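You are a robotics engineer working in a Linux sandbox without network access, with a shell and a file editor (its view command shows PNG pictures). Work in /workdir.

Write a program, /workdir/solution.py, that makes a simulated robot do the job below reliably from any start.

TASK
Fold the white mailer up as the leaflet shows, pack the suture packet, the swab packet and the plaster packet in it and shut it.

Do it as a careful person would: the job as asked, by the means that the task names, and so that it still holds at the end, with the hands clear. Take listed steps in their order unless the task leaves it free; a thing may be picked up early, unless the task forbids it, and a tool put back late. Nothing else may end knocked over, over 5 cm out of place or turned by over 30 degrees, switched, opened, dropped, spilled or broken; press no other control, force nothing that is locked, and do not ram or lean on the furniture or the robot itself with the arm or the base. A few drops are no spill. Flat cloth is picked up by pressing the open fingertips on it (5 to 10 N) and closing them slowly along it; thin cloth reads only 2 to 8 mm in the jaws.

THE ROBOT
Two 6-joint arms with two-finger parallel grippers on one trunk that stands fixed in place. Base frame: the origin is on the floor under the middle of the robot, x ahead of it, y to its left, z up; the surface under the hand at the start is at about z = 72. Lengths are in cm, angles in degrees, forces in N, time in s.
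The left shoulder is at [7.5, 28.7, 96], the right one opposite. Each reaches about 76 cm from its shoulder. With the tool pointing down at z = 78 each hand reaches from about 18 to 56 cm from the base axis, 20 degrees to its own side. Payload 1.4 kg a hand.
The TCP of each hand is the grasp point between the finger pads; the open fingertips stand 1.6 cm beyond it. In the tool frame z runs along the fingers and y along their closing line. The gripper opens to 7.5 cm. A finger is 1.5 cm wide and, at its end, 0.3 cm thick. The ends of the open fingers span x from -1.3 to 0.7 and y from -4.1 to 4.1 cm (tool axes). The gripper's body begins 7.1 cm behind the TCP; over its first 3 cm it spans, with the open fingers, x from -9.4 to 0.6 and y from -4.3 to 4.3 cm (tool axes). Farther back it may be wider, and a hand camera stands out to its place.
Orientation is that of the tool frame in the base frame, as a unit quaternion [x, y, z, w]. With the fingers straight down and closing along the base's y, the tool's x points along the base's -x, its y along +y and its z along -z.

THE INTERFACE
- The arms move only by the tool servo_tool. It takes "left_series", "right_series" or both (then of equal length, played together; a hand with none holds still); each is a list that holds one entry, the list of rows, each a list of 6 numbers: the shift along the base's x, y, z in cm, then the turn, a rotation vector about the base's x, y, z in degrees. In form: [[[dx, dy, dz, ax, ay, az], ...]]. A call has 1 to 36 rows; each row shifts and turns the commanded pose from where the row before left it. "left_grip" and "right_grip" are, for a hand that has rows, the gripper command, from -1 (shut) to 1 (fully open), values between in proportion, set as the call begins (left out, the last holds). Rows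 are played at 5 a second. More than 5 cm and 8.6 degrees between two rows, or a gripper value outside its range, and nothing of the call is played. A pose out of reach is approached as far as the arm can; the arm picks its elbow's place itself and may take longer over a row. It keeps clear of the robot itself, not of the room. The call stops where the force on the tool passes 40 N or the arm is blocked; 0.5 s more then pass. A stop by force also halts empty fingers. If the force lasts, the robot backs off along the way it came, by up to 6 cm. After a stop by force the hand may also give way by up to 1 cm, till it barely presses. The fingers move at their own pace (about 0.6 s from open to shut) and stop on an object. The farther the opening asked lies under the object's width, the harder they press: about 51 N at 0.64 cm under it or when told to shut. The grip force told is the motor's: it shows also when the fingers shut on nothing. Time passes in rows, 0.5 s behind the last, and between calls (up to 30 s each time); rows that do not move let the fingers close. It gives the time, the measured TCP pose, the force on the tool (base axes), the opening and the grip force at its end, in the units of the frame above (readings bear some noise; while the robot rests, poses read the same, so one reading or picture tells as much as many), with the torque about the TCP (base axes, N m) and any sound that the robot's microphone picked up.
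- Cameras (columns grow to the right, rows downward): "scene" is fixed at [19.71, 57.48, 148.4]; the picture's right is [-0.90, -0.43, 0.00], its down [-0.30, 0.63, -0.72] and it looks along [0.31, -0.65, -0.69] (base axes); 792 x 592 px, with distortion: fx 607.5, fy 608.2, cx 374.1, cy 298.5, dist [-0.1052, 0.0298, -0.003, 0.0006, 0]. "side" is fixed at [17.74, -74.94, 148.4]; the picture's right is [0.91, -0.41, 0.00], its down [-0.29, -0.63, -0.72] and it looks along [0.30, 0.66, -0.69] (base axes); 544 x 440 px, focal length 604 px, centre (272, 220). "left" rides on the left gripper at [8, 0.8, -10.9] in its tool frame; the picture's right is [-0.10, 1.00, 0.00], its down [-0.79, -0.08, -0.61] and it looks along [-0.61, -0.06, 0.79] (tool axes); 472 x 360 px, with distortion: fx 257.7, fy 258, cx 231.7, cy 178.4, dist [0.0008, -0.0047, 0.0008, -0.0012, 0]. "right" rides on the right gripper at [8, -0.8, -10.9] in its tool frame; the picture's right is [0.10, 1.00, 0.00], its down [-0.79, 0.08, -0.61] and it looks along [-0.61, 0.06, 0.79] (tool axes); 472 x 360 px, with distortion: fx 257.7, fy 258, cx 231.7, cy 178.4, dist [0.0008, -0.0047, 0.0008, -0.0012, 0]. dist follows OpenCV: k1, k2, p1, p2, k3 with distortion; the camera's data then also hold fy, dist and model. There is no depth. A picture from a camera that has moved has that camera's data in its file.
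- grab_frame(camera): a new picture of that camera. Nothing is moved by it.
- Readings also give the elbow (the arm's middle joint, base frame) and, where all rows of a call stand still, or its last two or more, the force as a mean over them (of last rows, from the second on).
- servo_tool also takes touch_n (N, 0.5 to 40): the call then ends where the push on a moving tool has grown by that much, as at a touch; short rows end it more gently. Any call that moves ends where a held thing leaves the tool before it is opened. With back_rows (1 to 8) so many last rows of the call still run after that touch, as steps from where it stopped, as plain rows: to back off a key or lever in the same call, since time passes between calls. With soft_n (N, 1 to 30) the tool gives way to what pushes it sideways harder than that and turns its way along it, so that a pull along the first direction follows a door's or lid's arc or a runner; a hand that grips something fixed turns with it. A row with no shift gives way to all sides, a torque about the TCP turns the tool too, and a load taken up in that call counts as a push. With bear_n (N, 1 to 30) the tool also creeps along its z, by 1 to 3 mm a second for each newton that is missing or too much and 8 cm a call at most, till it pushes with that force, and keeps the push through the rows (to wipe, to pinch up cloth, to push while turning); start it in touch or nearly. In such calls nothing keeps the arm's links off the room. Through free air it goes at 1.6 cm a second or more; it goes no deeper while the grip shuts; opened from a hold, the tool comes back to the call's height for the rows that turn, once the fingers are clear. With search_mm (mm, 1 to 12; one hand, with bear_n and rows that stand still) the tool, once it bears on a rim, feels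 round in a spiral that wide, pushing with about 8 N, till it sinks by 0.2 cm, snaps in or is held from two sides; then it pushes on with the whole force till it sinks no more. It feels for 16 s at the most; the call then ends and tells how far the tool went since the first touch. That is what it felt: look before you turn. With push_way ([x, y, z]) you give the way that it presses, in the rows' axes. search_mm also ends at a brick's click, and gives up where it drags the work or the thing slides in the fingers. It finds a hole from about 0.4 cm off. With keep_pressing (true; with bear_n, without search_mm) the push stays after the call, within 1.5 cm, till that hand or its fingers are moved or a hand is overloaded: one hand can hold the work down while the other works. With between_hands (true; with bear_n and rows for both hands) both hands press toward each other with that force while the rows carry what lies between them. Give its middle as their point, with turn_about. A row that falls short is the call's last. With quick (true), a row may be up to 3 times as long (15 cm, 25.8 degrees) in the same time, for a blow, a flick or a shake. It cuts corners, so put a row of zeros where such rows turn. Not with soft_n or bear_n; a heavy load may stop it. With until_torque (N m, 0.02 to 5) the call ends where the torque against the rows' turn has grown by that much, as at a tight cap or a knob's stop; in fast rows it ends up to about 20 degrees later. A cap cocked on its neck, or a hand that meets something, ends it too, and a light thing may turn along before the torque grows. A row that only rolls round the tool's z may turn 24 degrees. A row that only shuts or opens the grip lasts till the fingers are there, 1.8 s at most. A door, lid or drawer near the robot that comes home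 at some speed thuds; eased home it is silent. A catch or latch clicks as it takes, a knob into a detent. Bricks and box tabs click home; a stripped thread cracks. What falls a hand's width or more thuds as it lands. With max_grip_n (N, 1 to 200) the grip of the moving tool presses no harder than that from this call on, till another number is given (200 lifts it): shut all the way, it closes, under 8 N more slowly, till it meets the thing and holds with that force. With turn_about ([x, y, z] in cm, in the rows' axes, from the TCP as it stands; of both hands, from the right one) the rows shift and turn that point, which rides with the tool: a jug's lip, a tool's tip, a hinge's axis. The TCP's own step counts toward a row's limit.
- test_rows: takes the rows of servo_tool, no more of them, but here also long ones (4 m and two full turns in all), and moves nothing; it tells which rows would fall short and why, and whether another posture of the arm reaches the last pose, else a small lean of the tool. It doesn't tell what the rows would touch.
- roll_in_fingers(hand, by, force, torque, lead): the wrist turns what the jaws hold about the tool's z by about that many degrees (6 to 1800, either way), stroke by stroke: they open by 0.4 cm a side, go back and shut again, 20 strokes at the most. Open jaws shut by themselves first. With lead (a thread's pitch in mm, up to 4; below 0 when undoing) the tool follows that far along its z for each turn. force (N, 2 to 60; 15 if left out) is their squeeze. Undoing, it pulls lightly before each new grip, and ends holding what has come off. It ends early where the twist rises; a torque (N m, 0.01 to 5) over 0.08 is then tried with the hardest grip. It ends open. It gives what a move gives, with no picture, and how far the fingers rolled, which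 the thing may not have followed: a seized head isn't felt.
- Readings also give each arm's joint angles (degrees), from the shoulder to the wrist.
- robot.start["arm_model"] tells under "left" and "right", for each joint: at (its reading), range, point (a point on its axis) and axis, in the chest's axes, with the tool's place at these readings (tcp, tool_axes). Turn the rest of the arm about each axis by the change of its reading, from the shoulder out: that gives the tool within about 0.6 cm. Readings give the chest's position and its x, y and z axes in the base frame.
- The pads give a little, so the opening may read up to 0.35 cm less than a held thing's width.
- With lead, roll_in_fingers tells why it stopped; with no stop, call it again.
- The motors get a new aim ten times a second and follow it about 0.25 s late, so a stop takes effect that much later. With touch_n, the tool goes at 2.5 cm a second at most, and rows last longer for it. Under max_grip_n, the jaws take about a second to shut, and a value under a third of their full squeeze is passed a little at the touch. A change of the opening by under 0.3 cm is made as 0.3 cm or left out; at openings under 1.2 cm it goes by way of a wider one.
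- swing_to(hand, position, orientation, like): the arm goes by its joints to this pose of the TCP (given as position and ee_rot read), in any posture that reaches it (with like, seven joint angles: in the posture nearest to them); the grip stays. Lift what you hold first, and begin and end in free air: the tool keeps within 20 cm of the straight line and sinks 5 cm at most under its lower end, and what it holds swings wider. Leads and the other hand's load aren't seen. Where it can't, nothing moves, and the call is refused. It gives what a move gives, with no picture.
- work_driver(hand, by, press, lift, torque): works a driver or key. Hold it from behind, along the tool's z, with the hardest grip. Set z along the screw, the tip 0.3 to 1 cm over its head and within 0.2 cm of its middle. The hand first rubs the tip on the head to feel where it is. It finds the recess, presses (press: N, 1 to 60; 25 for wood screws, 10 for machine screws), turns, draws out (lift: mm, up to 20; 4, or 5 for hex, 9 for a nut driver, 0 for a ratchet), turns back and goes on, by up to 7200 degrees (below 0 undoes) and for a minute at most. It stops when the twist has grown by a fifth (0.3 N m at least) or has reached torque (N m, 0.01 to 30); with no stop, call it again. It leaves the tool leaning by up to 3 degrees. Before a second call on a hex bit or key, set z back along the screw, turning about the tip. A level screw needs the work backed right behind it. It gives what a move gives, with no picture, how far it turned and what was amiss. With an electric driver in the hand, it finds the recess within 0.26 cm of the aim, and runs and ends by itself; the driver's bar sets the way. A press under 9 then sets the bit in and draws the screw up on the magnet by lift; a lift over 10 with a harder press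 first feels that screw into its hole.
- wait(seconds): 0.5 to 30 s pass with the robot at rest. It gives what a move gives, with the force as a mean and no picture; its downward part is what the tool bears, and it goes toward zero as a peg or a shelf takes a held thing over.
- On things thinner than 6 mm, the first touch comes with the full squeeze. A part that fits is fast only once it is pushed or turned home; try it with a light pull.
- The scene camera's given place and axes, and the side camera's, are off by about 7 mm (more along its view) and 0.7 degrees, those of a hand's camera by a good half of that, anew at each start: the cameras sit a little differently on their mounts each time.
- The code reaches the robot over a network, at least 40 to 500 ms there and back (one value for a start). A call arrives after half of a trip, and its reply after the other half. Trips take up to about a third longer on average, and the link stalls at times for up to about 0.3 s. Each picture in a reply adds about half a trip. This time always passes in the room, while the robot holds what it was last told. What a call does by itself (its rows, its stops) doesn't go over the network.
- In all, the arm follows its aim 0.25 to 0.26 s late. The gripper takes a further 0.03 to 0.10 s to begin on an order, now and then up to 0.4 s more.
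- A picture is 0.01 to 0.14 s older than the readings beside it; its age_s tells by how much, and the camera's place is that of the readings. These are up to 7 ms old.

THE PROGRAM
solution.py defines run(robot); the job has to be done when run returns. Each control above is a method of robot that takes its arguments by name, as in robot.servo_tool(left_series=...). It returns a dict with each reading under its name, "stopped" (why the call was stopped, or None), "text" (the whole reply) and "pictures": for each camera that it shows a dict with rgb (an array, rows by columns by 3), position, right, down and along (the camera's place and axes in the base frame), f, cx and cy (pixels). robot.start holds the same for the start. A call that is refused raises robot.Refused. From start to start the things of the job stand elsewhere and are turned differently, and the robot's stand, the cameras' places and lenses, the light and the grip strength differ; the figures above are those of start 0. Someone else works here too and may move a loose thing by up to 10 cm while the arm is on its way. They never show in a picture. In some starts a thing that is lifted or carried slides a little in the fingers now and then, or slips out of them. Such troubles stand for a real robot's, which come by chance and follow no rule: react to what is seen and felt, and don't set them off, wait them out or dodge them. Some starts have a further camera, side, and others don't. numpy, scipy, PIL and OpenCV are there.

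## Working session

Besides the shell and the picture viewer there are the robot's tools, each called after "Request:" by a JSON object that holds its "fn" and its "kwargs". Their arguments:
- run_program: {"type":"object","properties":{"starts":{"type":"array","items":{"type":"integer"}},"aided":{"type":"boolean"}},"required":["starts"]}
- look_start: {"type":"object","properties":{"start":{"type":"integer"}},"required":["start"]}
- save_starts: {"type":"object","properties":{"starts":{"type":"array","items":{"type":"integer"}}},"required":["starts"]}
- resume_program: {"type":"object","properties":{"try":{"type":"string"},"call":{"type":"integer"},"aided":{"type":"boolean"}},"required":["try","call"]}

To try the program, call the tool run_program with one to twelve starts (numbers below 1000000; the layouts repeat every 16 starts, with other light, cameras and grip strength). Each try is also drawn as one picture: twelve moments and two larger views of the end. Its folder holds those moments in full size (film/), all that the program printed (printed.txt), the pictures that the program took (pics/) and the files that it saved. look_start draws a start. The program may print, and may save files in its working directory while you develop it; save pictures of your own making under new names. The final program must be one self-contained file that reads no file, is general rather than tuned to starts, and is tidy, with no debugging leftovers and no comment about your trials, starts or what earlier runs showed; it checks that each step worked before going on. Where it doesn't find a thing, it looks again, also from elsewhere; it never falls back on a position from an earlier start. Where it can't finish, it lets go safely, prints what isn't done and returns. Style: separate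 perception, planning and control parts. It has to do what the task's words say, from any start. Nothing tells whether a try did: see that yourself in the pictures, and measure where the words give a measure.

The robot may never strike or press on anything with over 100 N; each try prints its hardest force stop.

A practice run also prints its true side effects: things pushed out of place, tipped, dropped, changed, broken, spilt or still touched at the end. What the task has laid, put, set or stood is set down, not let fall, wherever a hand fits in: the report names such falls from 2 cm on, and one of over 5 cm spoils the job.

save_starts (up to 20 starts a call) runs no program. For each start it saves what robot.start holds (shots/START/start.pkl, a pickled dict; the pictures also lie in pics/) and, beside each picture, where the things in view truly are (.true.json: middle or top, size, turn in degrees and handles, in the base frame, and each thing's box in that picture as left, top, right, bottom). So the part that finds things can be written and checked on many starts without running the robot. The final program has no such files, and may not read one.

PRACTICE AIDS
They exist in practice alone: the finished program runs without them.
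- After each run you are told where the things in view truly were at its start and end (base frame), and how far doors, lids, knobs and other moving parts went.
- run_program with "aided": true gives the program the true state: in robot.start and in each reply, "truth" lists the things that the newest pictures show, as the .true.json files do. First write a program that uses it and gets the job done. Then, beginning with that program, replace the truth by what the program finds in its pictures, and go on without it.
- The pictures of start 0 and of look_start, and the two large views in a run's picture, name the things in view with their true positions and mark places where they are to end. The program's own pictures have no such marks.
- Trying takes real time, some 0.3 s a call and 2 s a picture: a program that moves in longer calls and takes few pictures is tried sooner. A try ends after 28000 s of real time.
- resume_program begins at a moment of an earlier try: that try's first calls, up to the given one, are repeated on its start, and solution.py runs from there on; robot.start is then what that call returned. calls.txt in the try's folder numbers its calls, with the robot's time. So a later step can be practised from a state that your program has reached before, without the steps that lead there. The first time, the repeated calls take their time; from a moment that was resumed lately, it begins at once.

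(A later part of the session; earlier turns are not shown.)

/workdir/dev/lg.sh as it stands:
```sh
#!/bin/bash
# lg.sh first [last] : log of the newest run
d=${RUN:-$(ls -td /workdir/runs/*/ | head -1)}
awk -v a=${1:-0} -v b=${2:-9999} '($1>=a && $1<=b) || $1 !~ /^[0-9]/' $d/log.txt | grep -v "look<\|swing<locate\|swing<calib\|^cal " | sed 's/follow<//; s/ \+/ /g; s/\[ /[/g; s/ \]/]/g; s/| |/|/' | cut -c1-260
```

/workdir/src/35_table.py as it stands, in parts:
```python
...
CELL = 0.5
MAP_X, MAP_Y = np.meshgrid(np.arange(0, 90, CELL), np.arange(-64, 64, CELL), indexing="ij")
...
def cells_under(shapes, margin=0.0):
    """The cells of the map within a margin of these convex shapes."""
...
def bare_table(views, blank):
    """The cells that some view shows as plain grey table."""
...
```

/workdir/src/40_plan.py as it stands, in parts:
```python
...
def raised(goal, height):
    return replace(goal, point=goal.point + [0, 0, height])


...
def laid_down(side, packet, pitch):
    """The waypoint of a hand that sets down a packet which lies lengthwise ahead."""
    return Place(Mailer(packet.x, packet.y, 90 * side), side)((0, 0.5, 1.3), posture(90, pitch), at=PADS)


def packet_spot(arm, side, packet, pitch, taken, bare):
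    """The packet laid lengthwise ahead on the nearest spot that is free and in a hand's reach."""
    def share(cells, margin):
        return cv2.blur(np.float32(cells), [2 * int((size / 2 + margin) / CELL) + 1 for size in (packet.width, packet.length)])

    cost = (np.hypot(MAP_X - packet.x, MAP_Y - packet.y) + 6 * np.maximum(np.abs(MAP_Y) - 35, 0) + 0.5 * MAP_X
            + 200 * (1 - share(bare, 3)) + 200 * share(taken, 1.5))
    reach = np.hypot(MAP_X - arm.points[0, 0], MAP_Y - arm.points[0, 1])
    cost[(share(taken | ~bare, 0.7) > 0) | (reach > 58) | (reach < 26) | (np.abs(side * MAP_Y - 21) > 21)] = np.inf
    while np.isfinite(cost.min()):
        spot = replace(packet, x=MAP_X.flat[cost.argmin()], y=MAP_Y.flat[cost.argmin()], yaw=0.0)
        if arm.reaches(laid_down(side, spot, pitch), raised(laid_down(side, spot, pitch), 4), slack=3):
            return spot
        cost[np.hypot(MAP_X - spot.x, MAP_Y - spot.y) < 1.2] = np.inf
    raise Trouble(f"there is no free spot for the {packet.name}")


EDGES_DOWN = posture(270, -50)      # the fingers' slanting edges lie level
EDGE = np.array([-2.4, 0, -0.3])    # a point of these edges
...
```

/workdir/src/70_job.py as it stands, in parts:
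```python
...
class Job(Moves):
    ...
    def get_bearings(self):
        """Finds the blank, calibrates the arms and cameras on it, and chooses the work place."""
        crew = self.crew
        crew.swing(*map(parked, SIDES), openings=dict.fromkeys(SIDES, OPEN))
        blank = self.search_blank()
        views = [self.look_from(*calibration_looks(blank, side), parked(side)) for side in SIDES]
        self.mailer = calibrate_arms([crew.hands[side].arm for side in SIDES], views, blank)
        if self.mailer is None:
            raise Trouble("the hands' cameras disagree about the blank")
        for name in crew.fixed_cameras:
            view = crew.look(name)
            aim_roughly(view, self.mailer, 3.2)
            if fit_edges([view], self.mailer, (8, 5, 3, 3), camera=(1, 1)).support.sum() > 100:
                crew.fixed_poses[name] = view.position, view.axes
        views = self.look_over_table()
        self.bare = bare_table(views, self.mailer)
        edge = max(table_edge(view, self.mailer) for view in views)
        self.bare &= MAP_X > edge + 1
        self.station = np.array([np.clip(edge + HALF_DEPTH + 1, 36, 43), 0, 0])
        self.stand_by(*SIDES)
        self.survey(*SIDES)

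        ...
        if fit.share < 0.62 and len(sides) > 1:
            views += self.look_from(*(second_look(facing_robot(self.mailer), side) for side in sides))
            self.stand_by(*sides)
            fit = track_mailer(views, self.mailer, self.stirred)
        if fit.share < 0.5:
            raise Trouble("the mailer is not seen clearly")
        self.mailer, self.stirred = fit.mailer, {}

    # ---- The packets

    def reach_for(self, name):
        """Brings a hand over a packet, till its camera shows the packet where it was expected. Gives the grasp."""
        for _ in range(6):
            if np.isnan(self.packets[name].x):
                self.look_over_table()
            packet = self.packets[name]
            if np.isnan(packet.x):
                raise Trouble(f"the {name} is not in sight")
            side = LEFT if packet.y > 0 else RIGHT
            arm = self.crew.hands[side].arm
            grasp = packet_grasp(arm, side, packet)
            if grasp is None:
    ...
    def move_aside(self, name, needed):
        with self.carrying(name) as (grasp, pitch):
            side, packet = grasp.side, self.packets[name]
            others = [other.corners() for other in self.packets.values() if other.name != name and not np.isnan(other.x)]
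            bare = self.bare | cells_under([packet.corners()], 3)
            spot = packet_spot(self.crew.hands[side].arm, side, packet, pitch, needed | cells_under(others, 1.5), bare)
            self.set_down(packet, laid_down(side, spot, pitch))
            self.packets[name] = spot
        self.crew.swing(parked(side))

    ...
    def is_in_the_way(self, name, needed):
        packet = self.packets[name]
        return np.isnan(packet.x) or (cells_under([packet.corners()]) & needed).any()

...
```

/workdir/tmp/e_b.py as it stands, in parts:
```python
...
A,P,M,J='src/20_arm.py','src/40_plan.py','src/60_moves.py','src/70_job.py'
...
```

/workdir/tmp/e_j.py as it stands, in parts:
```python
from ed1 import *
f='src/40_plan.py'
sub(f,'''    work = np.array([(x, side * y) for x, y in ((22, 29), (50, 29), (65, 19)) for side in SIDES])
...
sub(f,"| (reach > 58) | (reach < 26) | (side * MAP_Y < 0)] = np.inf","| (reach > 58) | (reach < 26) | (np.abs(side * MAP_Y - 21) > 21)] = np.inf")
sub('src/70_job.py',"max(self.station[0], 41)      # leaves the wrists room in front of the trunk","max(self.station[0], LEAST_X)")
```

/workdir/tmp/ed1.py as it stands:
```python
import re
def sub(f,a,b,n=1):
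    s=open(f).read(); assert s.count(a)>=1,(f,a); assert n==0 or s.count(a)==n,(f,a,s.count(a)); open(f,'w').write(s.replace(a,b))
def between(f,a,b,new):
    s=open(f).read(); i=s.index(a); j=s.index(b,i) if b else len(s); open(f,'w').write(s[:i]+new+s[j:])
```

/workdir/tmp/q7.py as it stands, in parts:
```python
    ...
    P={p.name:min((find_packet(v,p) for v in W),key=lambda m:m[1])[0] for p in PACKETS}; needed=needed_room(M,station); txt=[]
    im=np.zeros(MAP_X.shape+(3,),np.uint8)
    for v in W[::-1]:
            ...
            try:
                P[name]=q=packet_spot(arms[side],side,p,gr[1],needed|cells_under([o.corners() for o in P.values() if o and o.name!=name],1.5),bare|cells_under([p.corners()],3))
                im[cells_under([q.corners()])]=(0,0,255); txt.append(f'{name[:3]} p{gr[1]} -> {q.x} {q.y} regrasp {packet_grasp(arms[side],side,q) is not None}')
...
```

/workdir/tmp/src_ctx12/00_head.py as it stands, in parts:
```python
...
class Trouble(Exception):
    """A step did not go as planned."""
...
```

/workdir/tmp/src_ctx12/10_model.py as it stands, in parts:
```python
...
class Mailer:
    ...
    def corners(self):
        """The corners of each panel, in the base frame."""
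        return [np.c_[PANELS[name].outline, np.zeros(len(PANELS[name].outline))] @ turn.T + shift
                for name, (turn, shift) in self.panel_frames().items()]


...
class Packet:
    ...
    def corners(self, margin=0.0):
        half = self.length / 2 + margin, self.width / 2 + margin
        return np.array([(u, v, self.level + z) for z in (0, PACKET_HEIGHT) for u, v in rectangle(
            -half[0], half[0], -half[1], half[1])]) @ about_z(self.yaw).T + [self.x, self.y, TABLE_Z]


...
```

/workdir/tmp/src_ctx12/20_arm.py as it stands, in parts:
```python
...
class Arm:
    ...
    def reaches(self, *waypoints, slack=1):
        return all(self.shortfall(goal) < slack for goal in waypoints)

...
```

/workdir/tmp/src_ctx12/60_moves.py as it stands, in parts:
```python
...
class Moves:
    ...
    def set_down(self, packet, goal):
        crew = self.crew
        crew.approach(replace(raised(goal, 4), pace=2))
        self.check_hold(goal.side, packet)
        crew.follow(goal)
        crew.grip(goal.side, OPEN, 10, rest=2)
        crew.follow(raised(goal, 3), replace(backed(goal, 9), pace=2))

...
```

View /workdir/tmp/m.png

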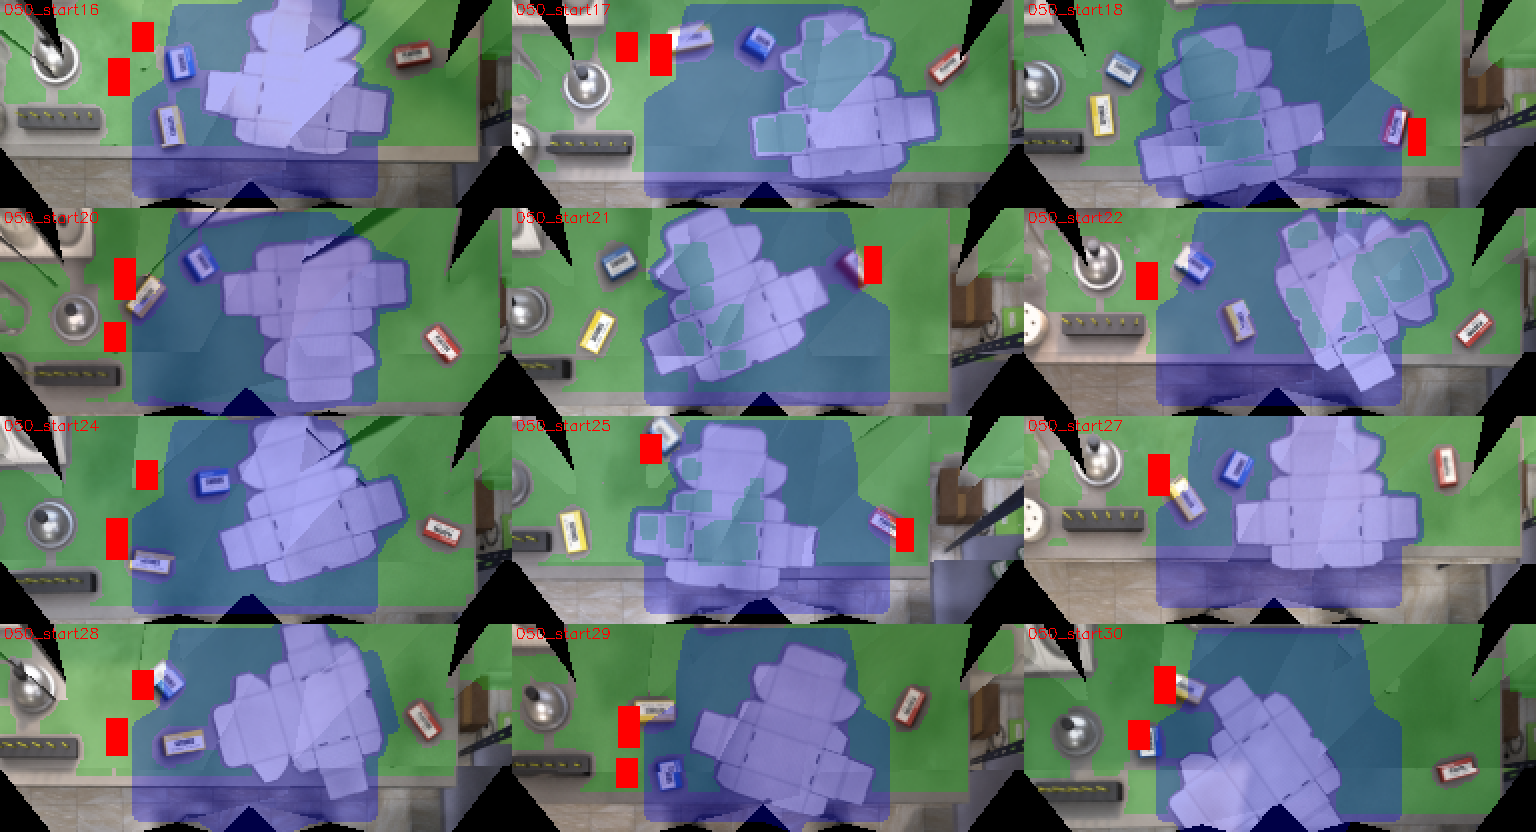

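```bash
cd /workdir; cat > tmp/e_k.py <<'E'
from ed1 import *
f='src/40_plan.py'
between(f,'def packet_spot(','EDGES_DOWN =','''def lies_in(packet, cells):
    return (cells_under([packet.corners()]) & cells).any()


def free_spots(arm, side, packet, pitch, needed, others, bare):
    """The packet laid lengthwise ahead on spots that are free and in a hand's reach, the near and roomy ones first."""
    def share(cells, margin):
        return cv2.blur(np.float32(cells), [2 * int((size / 2 + margin) / CELL) + 1 for size in (packet.width, packet.length)])

    taken = needed | cells_under([other.corners() for other in others], 1.2)
    cost = (np.hypot(MAP_X - packet.x, MAP_Y - packet.y) + 6 * np.maximum(np.abs(MAP_Y) - 35, 0) + 0.5 * MAP_X
            + 200 * (1 - share(bare, 3)) + 200 * share(taken, 1.5))
    reach = np.hypot(MAP_X - arm.points[0, 0], MAP_Y - arm.points[0, 1])
    cost[(share(taken | ~bare, 0.7) > 0) | (np.abs(reach - 42) > 16) | (np.abs(side * MAP_Y - 21) > 21)] = np.inf
    while np.isfinite(cost.min()):
        spot = replace(packet, x=MAP_X.flat[cost.argmin()], y=MAP_Y.flat[cost.argmin()], yaw=0.0)
        if arm.reaches(laid_down(side, spot, pitch), raised(laid_down(side, spot, pitch), 4), slack=3):
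            yield spot
        cost[np.hypot(MAP_X - spot.x, MAP_Y - spot.y) < 0.9] = np.inf


def packet_spot(arm, side, packet, pitch, needed, others, bare):
    """The best free spot for a packet that leaves one for the others that are in the way on its side."""
    waiting = [other for other in others if side * other.y > 0 and lies_in(other, needed)]
    for later in (waiting, []):
        for spot in free_spots(arm, side, packet, pitch, needed, others, bare):
            if all(any(free_spots(arm, side, other, 13, needed, [spot], bare)) for other in later):
                return spot
    raise Trouble(f"there is no free spot for the {packet.name}")


''')
f='src/70_job.py'
between(f,"            others = [other.corners()","            self.set_down(packet, laid_down",'''            others = [other for other in self.known_packets() if other.name != name]
            spot = packet_spot(self.crew.hands[side].arm, side, packet, pitch, needed, others, self.bare)
''')
sub(f,"        self.bare = bare_table(views, self.mailer)\n","        self.bare = bare_table(views, self.mailer) | cells_under([packet.corners() for packet in self.known_packets()], 3)\n")
sub(f,'''    # ---- The packets

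''','''    # ---- The packets

    def known_packets(self):
        return [packet for packet in self.packets.values() if not np.isnan(packet.x)]

''')
sub(f,"(cells_under([packet.corners()]) & needed).any()","lies_in(packet, needed)")
f='tmp/q7.py'
sub(f,"needed|cells_under([o.corners() for o in P.values() if o and o.name!=name],1.5),bare|cells_under([p.corners()],3))","needed,[o for o in P.values() if o and o.name!=name],bare)")
sub(f,"    im=np.zeros(","    bare|=cells_under([p.corners() for p in P.values() if p],3)\n    im=np.zeros(")
E
PYTHONPATH=tmp python3 tmp/e_k.py; cd tmp; time python3 q7.py 050_start{16,17,22,25,27,29}
```

```text
050_start16 | 32.0 | sut p13 -> 50.5 34.0 regrasp True | swa p13 -> 61.5 28.0 regrasp True
050_start17 | 25.5 | sut p25 -> 56.0 26.5 regrasp True | swa far 58 3 59 | swa p13 -> 58.0 34.5 regrasp True
050_start22 | 32.0 | sut p13 -> 51.5 33.0 regrasp True | swa p13 -> 61.5 29.0 regrasp True
050_start25 | 31.0 | swa p25 -> 61.5 29.0 regrasp True | pla p13 -> 40.0 -34.5 regrasp True
050_start27 | 36.0 | sut p13 -> 56.0 28.5 regrasp True | swa p13 -> 54.0 35.5 regrasp True
050_start29 | 26.5 | sut p13 -> 44.0 34.5 regrasp True | swa p0 -> 55.0 27.0 regrasp True
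real	0m46.870s
user	0m44.058s
sys	0m1.085s
```

View /workdir/tmp/m.png

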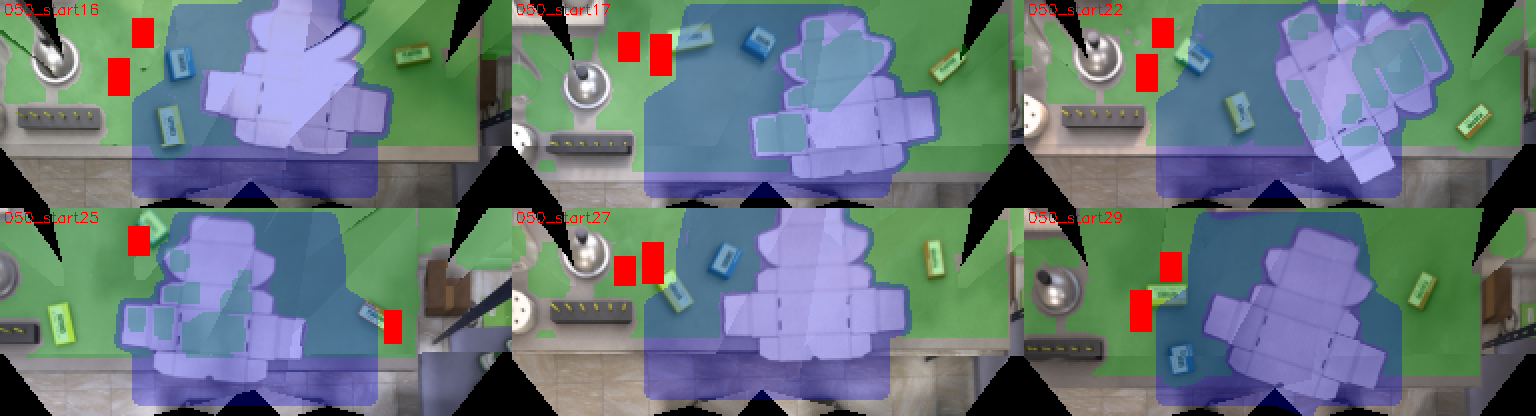

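```bash
cd /workdir; cat dev/seg.sh; for s in 16 18; do echo == $s; a=$(grep -n 'MARK locking' runs/050_start$s/log.txt | head -1 | cut -d: -f1); sed -n "$a,$((a+92))p" runs/050_start$s/log.txt | grep -v '_spy\|look<' | cut -c1-170; done
```

```text
#!/bin/bash
# seg.sh run pattern : lines of the log whose caller matches
RUN=/workdir/runs/$1 /workdir/dev/lg.sh ${3:-0} ${4:-9999} | grep -E "$2" | sed -E 's/ stops so far.*//; s/ t[0-9]+ / /; s/box [0-9.]+ [-0-9.]+ /y/' | cut -c1-${W:-130}
== 16
239 MARK locking a side wall
240 t624 swing<hold_ears box 41.3 -0.2 -0 |  | l [-2.6 14.  10.7] F[-1  1 -2] op7.5
241 t625 swing<hold_ears box 41.3 -0.2 -0 |  | l [-2.4 14.  10.8] F[ 1  0 -2] op7.5
242 t628 follow<approach box 41.3 -0.2 -0 |  | l [0.8 9.8 8.1] F[ 4 -1 -2] op7.5
243 t630 follow<hold_ears box 41.3 -0.2 -0 |  | l [ 0.8 10.   6.2] F[ 2  0 -7] op7.5
244 t631 follow<draw box 41.3 -0.3 -0 | front=74 | l [ 1.  10.   5.9] F[ -2  -2 -12] op6.3
245 t632 follow<draw box 41.3 -0.3 -0 | back=71 lid=-1 | l [0.5 9.9 5.8] F[ -1  -4 -13] op4.7
246 t634 follow<draw box 41.6 -0.4 -0 | back=88 Lfe=82 Lbe=80 | l [-0.3  9.6  5.2] F[  2  -2 -12] op2.5
247 SEEN 1v 2.3s 0.84/292 d -0.28 0.09 0.3  
248 t638 follow<draw box 41.6 -0.4 -0 | back=93 Lfe=79 | l [-0.3  9.6  4.7] F[-3  0 -7] op1.9
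249 SEEN 1v 2.2s 0.86/299 d -0.28 0.08 0.4  
250 t643 follow<draw box 41.7 -0.4 -0 | front=62 Lbe=77 | l [-0.3  9.8  4.3] F[  0  -2 -12] op2.1
251 SEEN 1v 2.3s 0.90/348 d -0.19 0.10 0.4  
252 t648 follow<draw box 41.8 -0.4 -0 | front=51 Lfe=84 | l [-0.2  9.9  4.1] F[  0  -2 -12] op2.4
253 SEEN 1v 2.2s 0.78/334 d -0.29 0.26 0.4 back91-5  
254 t651 swing<stand_by box 41.8 -0.4 -0 |  | r [-3.3 20.8 18.4] F[4 0 1] op7.5
255 t658 follow<let_go_of_ears box 42.3 -0.7 -1 | front=62 Lfe=78 Lbe=74 | l [-3.1 14.6 10.8] F[-2  0  2] op2.4
256 t663 swing<let_go_of_ears box 42.3 -0.7 -1 |  | l [-5.2 19.5 16. ] F[ 0 -1  1] op2.4
257 t666 swing<stand_by box 42.3 -0.7 -1 |  | l [-4.2 21.4 18. ] F[-2 -2  2] op7.5
257 TROUBLE the walls don't come square
258 t667 swing<stand_by box 42.3 -0.7 -1 |  | r [-3.2 20.7 17.5] F[-1  0 -1] op7.5
259 t668 swing<stand_by box 42.3 -0.7 -1 |  | l [-4.3 21.7 18.2] F[ 1 -1  2] op7.5
261 SEEN 2v 5.8s 0.87/749 d -0.30 -0.01 0.7  
261 MARK locking a side wall
262 t682 swing<hold_ears box 42.3 -0.7 -1 |  | l [-2.5 13.8 11.7] F[ 0  0 -1] op7.5
263 t682 swing<hold_ears box 42.3 -0.7 -1 |  | l [-2.5 13.8 11.8] F[ 0  1 -2] op7.5
264 t685 follow<approach box 42.3 -0.7 -1 | back=76 | l [-1.   9.6  8.4] F[ 3 -1 -2] op7.5
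265 t687 follow<hold_ears box 42.3 -0.7 -1 |  | l [-0.7  9.8  6.2] F[ 2 -2 -6] op7.5
266 t688 follow<draw box 42.3 -0.7 -1 | front=65 back=82 | l [-0.7  9.7  6. ] F[  4  -2 -11] op5.9
267 t689 follow<draw box 42.3 -0.7 -1 | front=72 back=85 Lbe=76 | l [-0.7  9.6  5.8] F[  4  -3 -13] op4.5
268 t690 follow<draw box 42.3 -0.7 -1 | front=82 back=89 Lfe=81 | l [-0.4  9.6  5.4] F[  0  -3 -13] op2.9
269 SEEN 1v 1.9s 0.88/281 d -0.19 -0.09 1.0  
270 t694 follow<draw box 42.3 -0.7 -1 | front=88 Lbe=78 | l [-0.1  9.6  5.1] F[-3 -2 -7] op2.2
271 SEEN 1v 2.1s 0.87/310 d -0.30 -0.15 1.0  
272 t702 swing<lift_side_wall box 42.3 -0.7 -1 |  | r [-1.1 24.5  7.7] F[-1  0 -2] op3.2
273 t704 follow<approach box 42.3 -0.7 -1 |  | r [-1.1 25.3  2.3] F[ 2  1 -2] op3.2
274 t707 follow<lift_side_wall box 42.3 -0.7 -1 | Rout=2 Rtop=3 Rin=25 | r [-2.  18.6  1.3] F[-1 -1 -2] op3.2
275 t709 follow<lift_side_wall box 42.3 -0.8 -0 | Rout=8 Rtop=6 Rin=32 | r [-2.  18.1  3.3] F[-3 -1  1] op0.3 g23
276 t712 follow<lift_side_wall box 42.4 -0.8 -0 | Rfe=87 Rbe=86 Rout=63 Rin=26 | r [-1.8 12.2  9.3] F[ 3 -5  0] op0.2 g22
277 t715 follow<lift_side_wall box 42.4 -0.8 -0 | Rfe=81 Rout=31 Rtop=2 Rin=22 | r [-2.3 17.5  6.7] F[ 0  1 -2] op4.0
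278 t717 follow<lift_side_wall box 42.4 -0.8 -0 |  | r [-1.8 21.2 11.2] F[1 1 3] op4.0
279 t720 swing<stand_by box 42.4 -0.8 -0 |  | r [-3.5 21.  17.9] F[4 0 1] op7.5
280 SEEN 1v 3.4s 0.90/293 d -0.31 -0.18 0.6  
281 t730 swing<roll_side_wall box 42.4 -0.8 -0 |  | r [-3.7 24.4  6.4] F[ 1  0 -2] op3.2
282 t731 follow<approach box 42.4 -0.8 -0 | Rout=27 | r [-1.5 19.7  5.7] F[ 1 -1 -2] op3.2
283 t736 follow<roll_side_wall box 42.4 -0.8 -0 | Lbe=81 Rfe=90 Rbe=90 Rout=90 Rtop=14 Rin=42 | r [-1.8  9.5  5.5] F[ 3 -5 -4] op3.2
284 t738 follow<roll_side_wall box 42.4 -0.8 -0 | Rtop=22 Rin=99 | r [-1.7  9.5  3.9] F[  3   0 -14] op3.3 g6
285 t740 follow<roll_side_wall box 42.4 -0.8 -0 | Rout=87 Rtop=81 Rin=56 | r [-2.4  9.5  3.1] F[  5  -5 -29] op3.5 g15
286 t744 follow<roll_side_wall box 42.4 -0.8 -0 | Rtop=69 Rin=73 | r [-1.6  9.7  3. ] F[0 1 1] op3.2
287 t746 follow<seat_side_wall box 42.4 -0.8 -0 | Rtop=73 Rin=84 | r [-1.   7.8  1.9] F[ 2 -1 -1] op3.2
288 t747 follow<seat_side_wall box 42.4 -0.8 -0 | Rout=89 Rtop=77 Rin=93 | r [-1.1  8.5  1.6] F[-1  3  0] op1.9 g2
289 t749 follow<seat_side_wall box 42.3 -0.8 -0 | Rtop=72 Rin=108 | r [-1.2  8.9  1.5] F[-3  3  3] op0.9 g38
290 t750 grip<seat_side_wall box 42.3 -0.8 -0 |  | r [-1.2  8.9  1.5] F[-2  3  2] op0.9 g38
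291 t752 follow<seat_side_wall box 42.3 -0.8 -0 | Rtop=80 Rin=100 | r [-1.   8.9  0.9] F[ 1  0 -4] op0.9 g10 stopped:stopped in row 7 (right hand): the force on the tool 
292 t753 follow<back_off box 42.3 -0.6 -0 | Lfe=83 Lbe=74 | r [-1.3  9.7  0.8] F[ 1 -1 -2] op3.4 stops so far:1, the hardest at 40 N
293 t755 follow<back_off box 42.1 -0.7 -1 | Lfe=79 | r [-3.1  9.9  3.9] F[-2  2  1] op3.4 stops so far:1, the hardest at 40 N
294 t757 follow<back_off box 42.1 -0.7 -1 |  | r [-3.1  9.8 14. ] F[1 1 3] op3.4 stops so far:1, the hardest at 40 N
295 t760 swing<stand_by box 42.1 -0.7 -1 |  | r [-3.  21.9 16.9] F[1 1 1] op7.4 stops so far:1, the hardest at 40 N
296 t764 follow<let_go_of_ears box 42.2 -0.8 -2 |  | l [-2.9 13.7 10.6] F[-2  0  2] op2.3 stops so far:1, the hardest at 40 N
297 t769 swing<let_go_of_ears box 42.2 -0.8 -2 |  | l [-5.1 18.6 15.9] F[0 0 2] op2.3 stops so far:1, the hardest at 40 N
298 t772 swing<stand_by box 42.2 -0.8 -2 |  | l [-4.1 20.7 18. ] F[0 0 1] op7.5 stops so far:1, the hardest at 40 N
298 TROUBLE stopped in row 7 (right hand): the force on the tool passed its limit at 40 N (the readings are from after the stop); the commanded pose is now the measured o
299 t773 swing<stand_by box 42.2 -0.8 -2 |  | r [-2.1 21.2 18.4] F[ 0 -1  1] op7.4 stops so far:1, the hardest at 40 N
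300 t774 swing<stand_by box 42.2 -0.8 -2 |  | l [-3.8 20.7 18.6] F[ 3 -1  1] op7.5 stops so far:1, the hardest at 40 N
302 SEEN 2v 7.6s 0.88/573 d -0.19 0.03 0.6 Lfe79-4 Rfe90-9 Rbe90-9 Rin179-42 WRONG 
302 MARK locking a side wall
303 t785 swing<pin box 42.2 -0.8 -2 |  | r [-1.1  3.1 13.1] F[-1 -1 -2] op0.0 stops so far:1, the hardest at 40 N
304 t788 follow<approach box 42.2 -0.8 -2 |  | r [-1.   3.5  2.2] F[ 0  0 -1] op0.0 stops so far:1, the hardest at 40 N
305 t790 follow<pin box 42.2 -0.8 -2 |  | r [-1.   3.6  0.7] F[  1  -3 -22] op0.0 stops so far:1, the hardest at 40 N
306 t795 swing<lift_side_wall box 42.2 -0.8 -2 |  | l [-1.2 24.1  8.5] F[ 0  1 -2] op3.3 stops so far:1, the hardest at 40 N
307 t796 follow<approach box 42.2 -0.8 -2 |  | l [-1.4 25.   2.6] F[ 2  1 -2] op3.3 stops so far:1, the hardest at 40 N
308 t800 follow<lift_side_wall box 42.2 -0.8 -2 | Lout=4 Ltop=3 Lin=25 | l [-1.9 18.5  1.5] F[-1 -2 -1] op3.3 stops so far:1, the hardest at 40 N
309 t802 follow<lift_side_wall box 42.2 -0.8 -2 | Lout=11 Ltop=6 Lin=31 | l [-1.7 18.3  3.3] F[-2 -1  0] op0.2 g51 stops so far:1, the hardest at 40 N
310 t806 follow<lift_side_wall box 42.2 -0.8 -2 | Lout=67 Ltop=4 Lin=23 | l [-1.6 12.1  9.1] F[ 2 -3  1] op0.3 g12 stops so far:1, the hardest at 40 N
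311 t809 follow<lift_side_wall box 42.2 -0.8 -2 | Lout=33 | l [-1.7 17.5  6.9] F[ 1  1 -1] op4.0 stops so far:1, the hardest at 40 N
312 t810 follow<lift_side_wall box 42.2 -0.8 -2 | Ltop=1 Lin=20 | l [-1.1 21.2 11.3] F[-1  1  2] op4.0 stops so far:1, the hardest at 40 N
313 t814 swing<stand_by box 42.2 -0.7 -2 | Lbe=79 | l [-2.9 20.9 18. ] F[ 3 -1  1] op7.5 stops so far:1, the hardest at 40 N
314 SEEN 1v 3.3s 0.80/245 d -0.13 0.16 1.1  
315 t821 swing<roll_side_wall box 42.2 -0.7 -2 |  | l [-4.2 24.3  6.5] F[ 1  0 -2] op3.2 stops so far:1, the hardest at 40 N
316 t823 follow<approach box 42.2 -0.7 -2 | Lout=28 | l [-1.8 19.7  5.8] F[ 2  0 -3] op3.2 stops so far:1, the hardest at 40 N
317 t828 follow<roll_side_wall box 42.2 -0.7 -2 | Lfe=90 Lbe=90 Lout=90 Ltop=13 Lin=40 | l [-2.3  9.6  5.3] F[ 4 -7 -4] op3.2 stops so far:1, the hardest at 40 N
== 18
218 MARK locking a side wall
219 t598 swing<hold_ears box 41.2 -0.1 0 |  | l [-2.1 14.  10.7] F[ 0  0 -1] op7.5
220 t599 swing<hold_ears box 41.2 -0.1 0 |  | l [-2.  14.1 10.8] F[ 0  0 -1] op7.5
221 t602 follow<approach box 41.2 -0.1 0 |  | l [0.7 9.6 8. ] F[ 3  0 -2] op7.5
222 t604 follow<hold_ears box 41.2 -0.1 0 |  | l [1.  9.7 6.3] F[ 3 -2 -8] op7.5
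223 t605 follow<draw box 41.2 -0.1 0 | front=73 | l [1.2 9.6 6.2] F[ -2  -2 -11] op6.3
224 t607 follow<draw box 41.3 -0.1 0 | back=76 lid=-1 | l [0.5 9.5 6. ] F[  2  -3 -14] op4.1
225 t608 follow<draw box 41.7 -0.2 0 | back=92 Lbe=80 | l [-0.3  9.4  5.3] F[  3  -2 -12] op2.4
226 SEEN 1v 2.0s 0.77/307 d -0.07 0.07 -0.3  
227 t613 follow<draw box 41.9 -0.2 0 | front=68 Lbe=75 | l [-0.3  9.7  4.9] F[-1 -3 -7] op2.4
228 SEEN 1v 2.1s 0.79/363 d 0.04 0.07 -0.6  
229 t618 follow<draw box 41.9 -0.2 0 | front=61 | l [-0.1  9.7  4.6] F[  0  -1 -10] op2.4
230 SEEN 1v 2.2s 0.79/350 d -0.09 0.03 -0.3  
231 t623 follow<draw box 42.0 -0.3 -1 | front=49 Lfe=82 | l [-0.1  9.8  4.3] F[ -1  -2 -12] op2.7
232 SEEN 1v 2.2s 0.77/346 d 0.10 0.22 0.2  
233 t627 swing<stand_by box 42.0 -0.3 -1 |  | r [-2.8 20.9 18.3] F[5 0 1] op7.5
234 t634 follow<let_go_of_ears box 42.3 -0.5 -2 | front=61 back=77 Lfe=78 | l [-2.8 14.4 10.7] F[-1 -1  3] op2.8
235 t639 swing<let_go_of_ears box 42.3 -0.5 -2 |  | l [-4.8 19.2 16.1] F[1 0 2] op2.8
236 t642 swing<stand_by box 42.3 -0.5 -2 |  | l [-3.7 21.3 18. ] F[ 0 -1  2] op7.5
236 TROUBLE the walls don't come square
237 t643 swing<stand_by box 42.3 -0.5 -2 |  | r [-2.7 20.9 17.8] F[ 0  0 -1] op7.5
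238 t645 swing<stand_by box 42.3 -0.5 -2 |  | l [-3.4 21.4 18.7] F[ 2 -1  1] op7.5
240 SEEN 2v 6.7s 0.88/739 d 0.01 -0.09 -0.0 Rin12-9  
240 MARK locking a side wall
241 t659 swing<hold_ears box 42.3 -0.5 -2 |  | l [-1.9 13.9 11.4] F[-1  1 -2] op7.5
242 t660 swing<hold_ears box 42.3 -0.5 -2 |  | l [-1.8 13.9 11.5] F[-1  1 -1] op7.5
243 t663 follow<approach box 42.3 -0.5 -2 |  | l [-0.7  9.5  8.3] F[ 4 -1 -2] op7.5
244 t665 follow<hold_ears box 42.3 -0.5 -2 |  | l [-0.6  9.5  6.5] F[ 0 -1 -6] op7.5
245 t666 follow<draw box 42.3 -0.5 -2 | front=63 back=85 | l [-1.   9.5  6.2] F[  4  -1 -11] op5.9
246 t668 follow<draw box 42.4 -0.6 -2 | front=73 Lbe=77 | l [-0.7  9.5  5.9] F[  3  -3 -12] op4.2
247 t669 follow<draw box 42.4 -0.6 -2 | front=83 Lfe=81 Lbe=79 | l [-0.4  9.4  5.6] F[  0  -3 -13] op2.8
248 SEEN 1v 2.1s 0.83/309 d 0.05 -0.14 0.1  
249 t673 follow<draw box 42.4 -0.6 -2 | front=87 | l [-0.3  9.4  5.3] F[-2 -2 -9] op2.1
250 SEEN 1v 2.0s 0.84/312 d 0.02 -0.09 0.2  
251 t677 follow<draw box 42.4 -0.6 -2 | back=88 | l [-0.4  9.3  5.2] F[  3  -2 -12] op1.7
252 SEEN 1v 2.2s 0.77/302 d 0.09 -0.30 0.0  
253 t684 swing<lift_side_wall box 42.4 -0.6 -2 |  | r [-1.1 24.7  7.7] F[-1  0 -2] op3.2
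254 t686 follow<approach box 42.4 -0.6 -2 |  | r [-0.9 25.4  2.3] F[ 1  1 -2] op3.2
255 t690 follow<lift_side_wall box 42.4 -0.6 -2 | Rout=3 Rtop=4 Rin=26 | r [-2.  18.8  1.7] F[-1 -2 -3] op3.2
256 t692 follow<lift_side_wall box 42.4 -0.6 -2 | Rout=9 Rtop=6 Rin=31 | r [-1.6 18.3  3.5] F[-1  0  0] op0.2 g28
257 t696 follow<lift_side_wall box 42.6 -0.7 -1 | Rfe=86 Rbe=86 Rout=64 Rin=24 | r [-1.8 12.2  9.3] F[ 4 -4  0] op0.2 g27
258 t699 follow<lift_side_wall box 42.6 -0.7 -1 | Rfe=80 Rout=32 Rtop=2 Rin=21 | r [-2.4 17.7  6.7] F[ 1  0 -2] op4.0
259 t700 follow<lift_side_wall box 42.6 -0.7 -1 |  | r [-1.8 21.4 11.3] F[0 2 2] op4.0
260 t704 swing<stand_by box 42.6 -0.7 -1 |  | r [-3.5 21.2 17.9] F[3 0 1] op7.5
261 SEEN 1v 3.1s 0.84/285 d -0.07 -0.21 -0.0  
262 t712 swing<roll_side_wall box 42.6 -0.7 -1 |  | r [-3.9 24.4  6.6] F[ 0  0 -2] op3.2
263 t714 follow<approach box 42.6 -0.7 -1 | Rout=28 | r [-1.7 19.6  5.8] F[ 2  0 -2] op3.2
264 t719 follow<roll_side_wall box 42.6 -0.7 -1 | Rfe=90 Rbe=90 Rout=90 Rtop=14 Rin=41 | r [-1.8  9.6  5.4] F[ 5 -6 -6] op3.2 g2
265 t721 follow<roll_side_wall box 42.6 -0.7 -1 | Rtop=25 Rin=96 | r [-1.6  9.6  3.7] F[  2   0 -14] op3.2 g6
266 t723 follow<roll_side_wall box 42.6 -0.7 0 | Rout=87 Rtop=82 Rin=56 | r [-2.4  9.5  2.8] F[  4  -4 -28] op3.4 g15
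267 t727 follow<roll_side_wall box 42.6 -0.7 -1 | Rtop=69 Rin=72 | r [-1.4  9.8  3.1] F[1 0 1] op3.2
268 t730 follow<seat_side_wall box 42.6 -0.7 -1 | Rtop=74 Rin=84 | r [-0.9  8.   1.7] F[ 2 -3 -2] op3.2
269 t731 follow<seat_side_wall box 42.6 -0.7 -1 | Rout=89 Rtop=76 Rin=94 | r [-0.9  8.6  1.6] F[-2  3  0] op1.8 g1
270 t732 follow<seat_side_wall box 42.6 -0.6 -1 | Rtop=70 Rin=111 | r [-0.9  9.1  1.6] F[-3  3  2] op0.8 g42
271 t734 grip<seat_side_wall box 42.6 -0.6 -1 |  | r [-0.9  9.1  1.6] F[-3  3  2] op0.8 g43
272 t736 follow<seat_side_wall box 42.6 -0.6 -1 |  | r [-1.3  9.4  1.2] F[  0   2 -25] op0.8 g42
273 t738 follow<seat_side_wall box 42.6 -0.7 -1 |  | r [-0.9  9.   1.6] F[-2  2  3] op0.8 g42
274 t739 grip<seat_side_wall box 42.6 -0.7 -1 |  | r [-0.9  9.   1.7] F[-2  3  2] op0.8 g42
275 t741 follow<seat_side_wall box 42.6 -0.7 -1 |  | r [-1.3  9.5  1. ] F[  0   1 -26] op0.8 g42
276 t743 follow<seat_side_wall box 42.6 -0.7 -1 |  | r [-0.9  9.   1.6] F[-2  1  2] op0.8 g43
277 t745 follow<seat_side_wall box 42.6 -0.7 -1 | Rtop=63 Rin=91 | r [-1.2  8.5  2.9] F[0 0 2] op3.6
278 t746 follow<seat_side_wall box 42.6 -0.7 -1 | Rout=87 Rtop=60 Rin=86 | r [-1.3  8.5  2.9] F[ 1 -1  1] op5.5
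279 t747 follow<seat_side_wall box 42.6 -0.7 -1 | Rtop=57 Rin=82 | r [-1.3  8.5  3. ] F[ 0 -1  1] op7.5
280 t751 follow<seat_side_wall box 42.6 -0.7 -1 | Rtop=44 Rin=66 | r [-1.2 14.4 14.1] F[-2  2  1] op7.5
281 t755 swing<stand_by box 42.6 -0.7 -1 |  | r [-3.  21.4 17.9] F[2 1 1] op7.5
282 t758 follow<let_go_of_ears box 42.5 -0.7 0 | front=76 Lfe=78 Lbe=76 | l [-1.9 14.  11.1] F[-2 -1  2] op1.8
283 t763 swing<let_go_of_ears box 42.5 -0.7 0 | Rfe=80 Rout=51 | l [-3.7 18.7 16.4] F[1 1 2] op1.8
284 t766 swing<stand_by box 42.5 -0.7 0 | Rbe=79 | l [-2.5 20.9 18.1] F[0 0 2] op7.5
286 SEEN 2v 12.9s 0.83/715 d 0.06 0.05 -0.6 Rin110-71 WRONG 
286 MARK locking a side wall
287 t786 swing<hold_ears box 42.5 -0.7 0 |  | l [-2.6 14.2 11.2] F[-1  1 -1] op6.3
288 t788 swing<hold_ears box 42.5 -0.7 0 |  | l [-2.1 14.  10.8] F[ 0 -1 -1] op6.3
289 t791 follow<approach box 42.5 -0.7 0 | back=77 | l [0.  9.7 7.8] F[ 3 -1 -1] op6.3
290 t793 follow<hold_ears box 42.5 -0.7 0 | back=74 | l [0.5 9.7 6.3] F[ 0 -1 -6] op6.3
291 t794 follow<draw box 42.6 -0.7 0 | back=77 | l [0.4 9.7 6.2] F[  3  -3 -12] op5.4
292 t795 follow<draw box 42.8 -0.8 -1 | back=86 | l [0.  9.5 6. ] F[  3  -3 -13] op4.4
293 t796 follow<draw box 42.8 -0.8 -1 | front=79 back=89 Lbe=78 | l [0.  9.5 5.8] F[  1  -3 -13] op3.4
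294 SEEN 1v 2.0s 0.73/282 d 0.09 -0.02 0.0 back89+15 WRONG 
295 t800 follow<draw box 42.8 -0.8 -1 | front=83 back=87 | l [0.3 9.5 5.6] F[-3 -1 -7] op3.1
```

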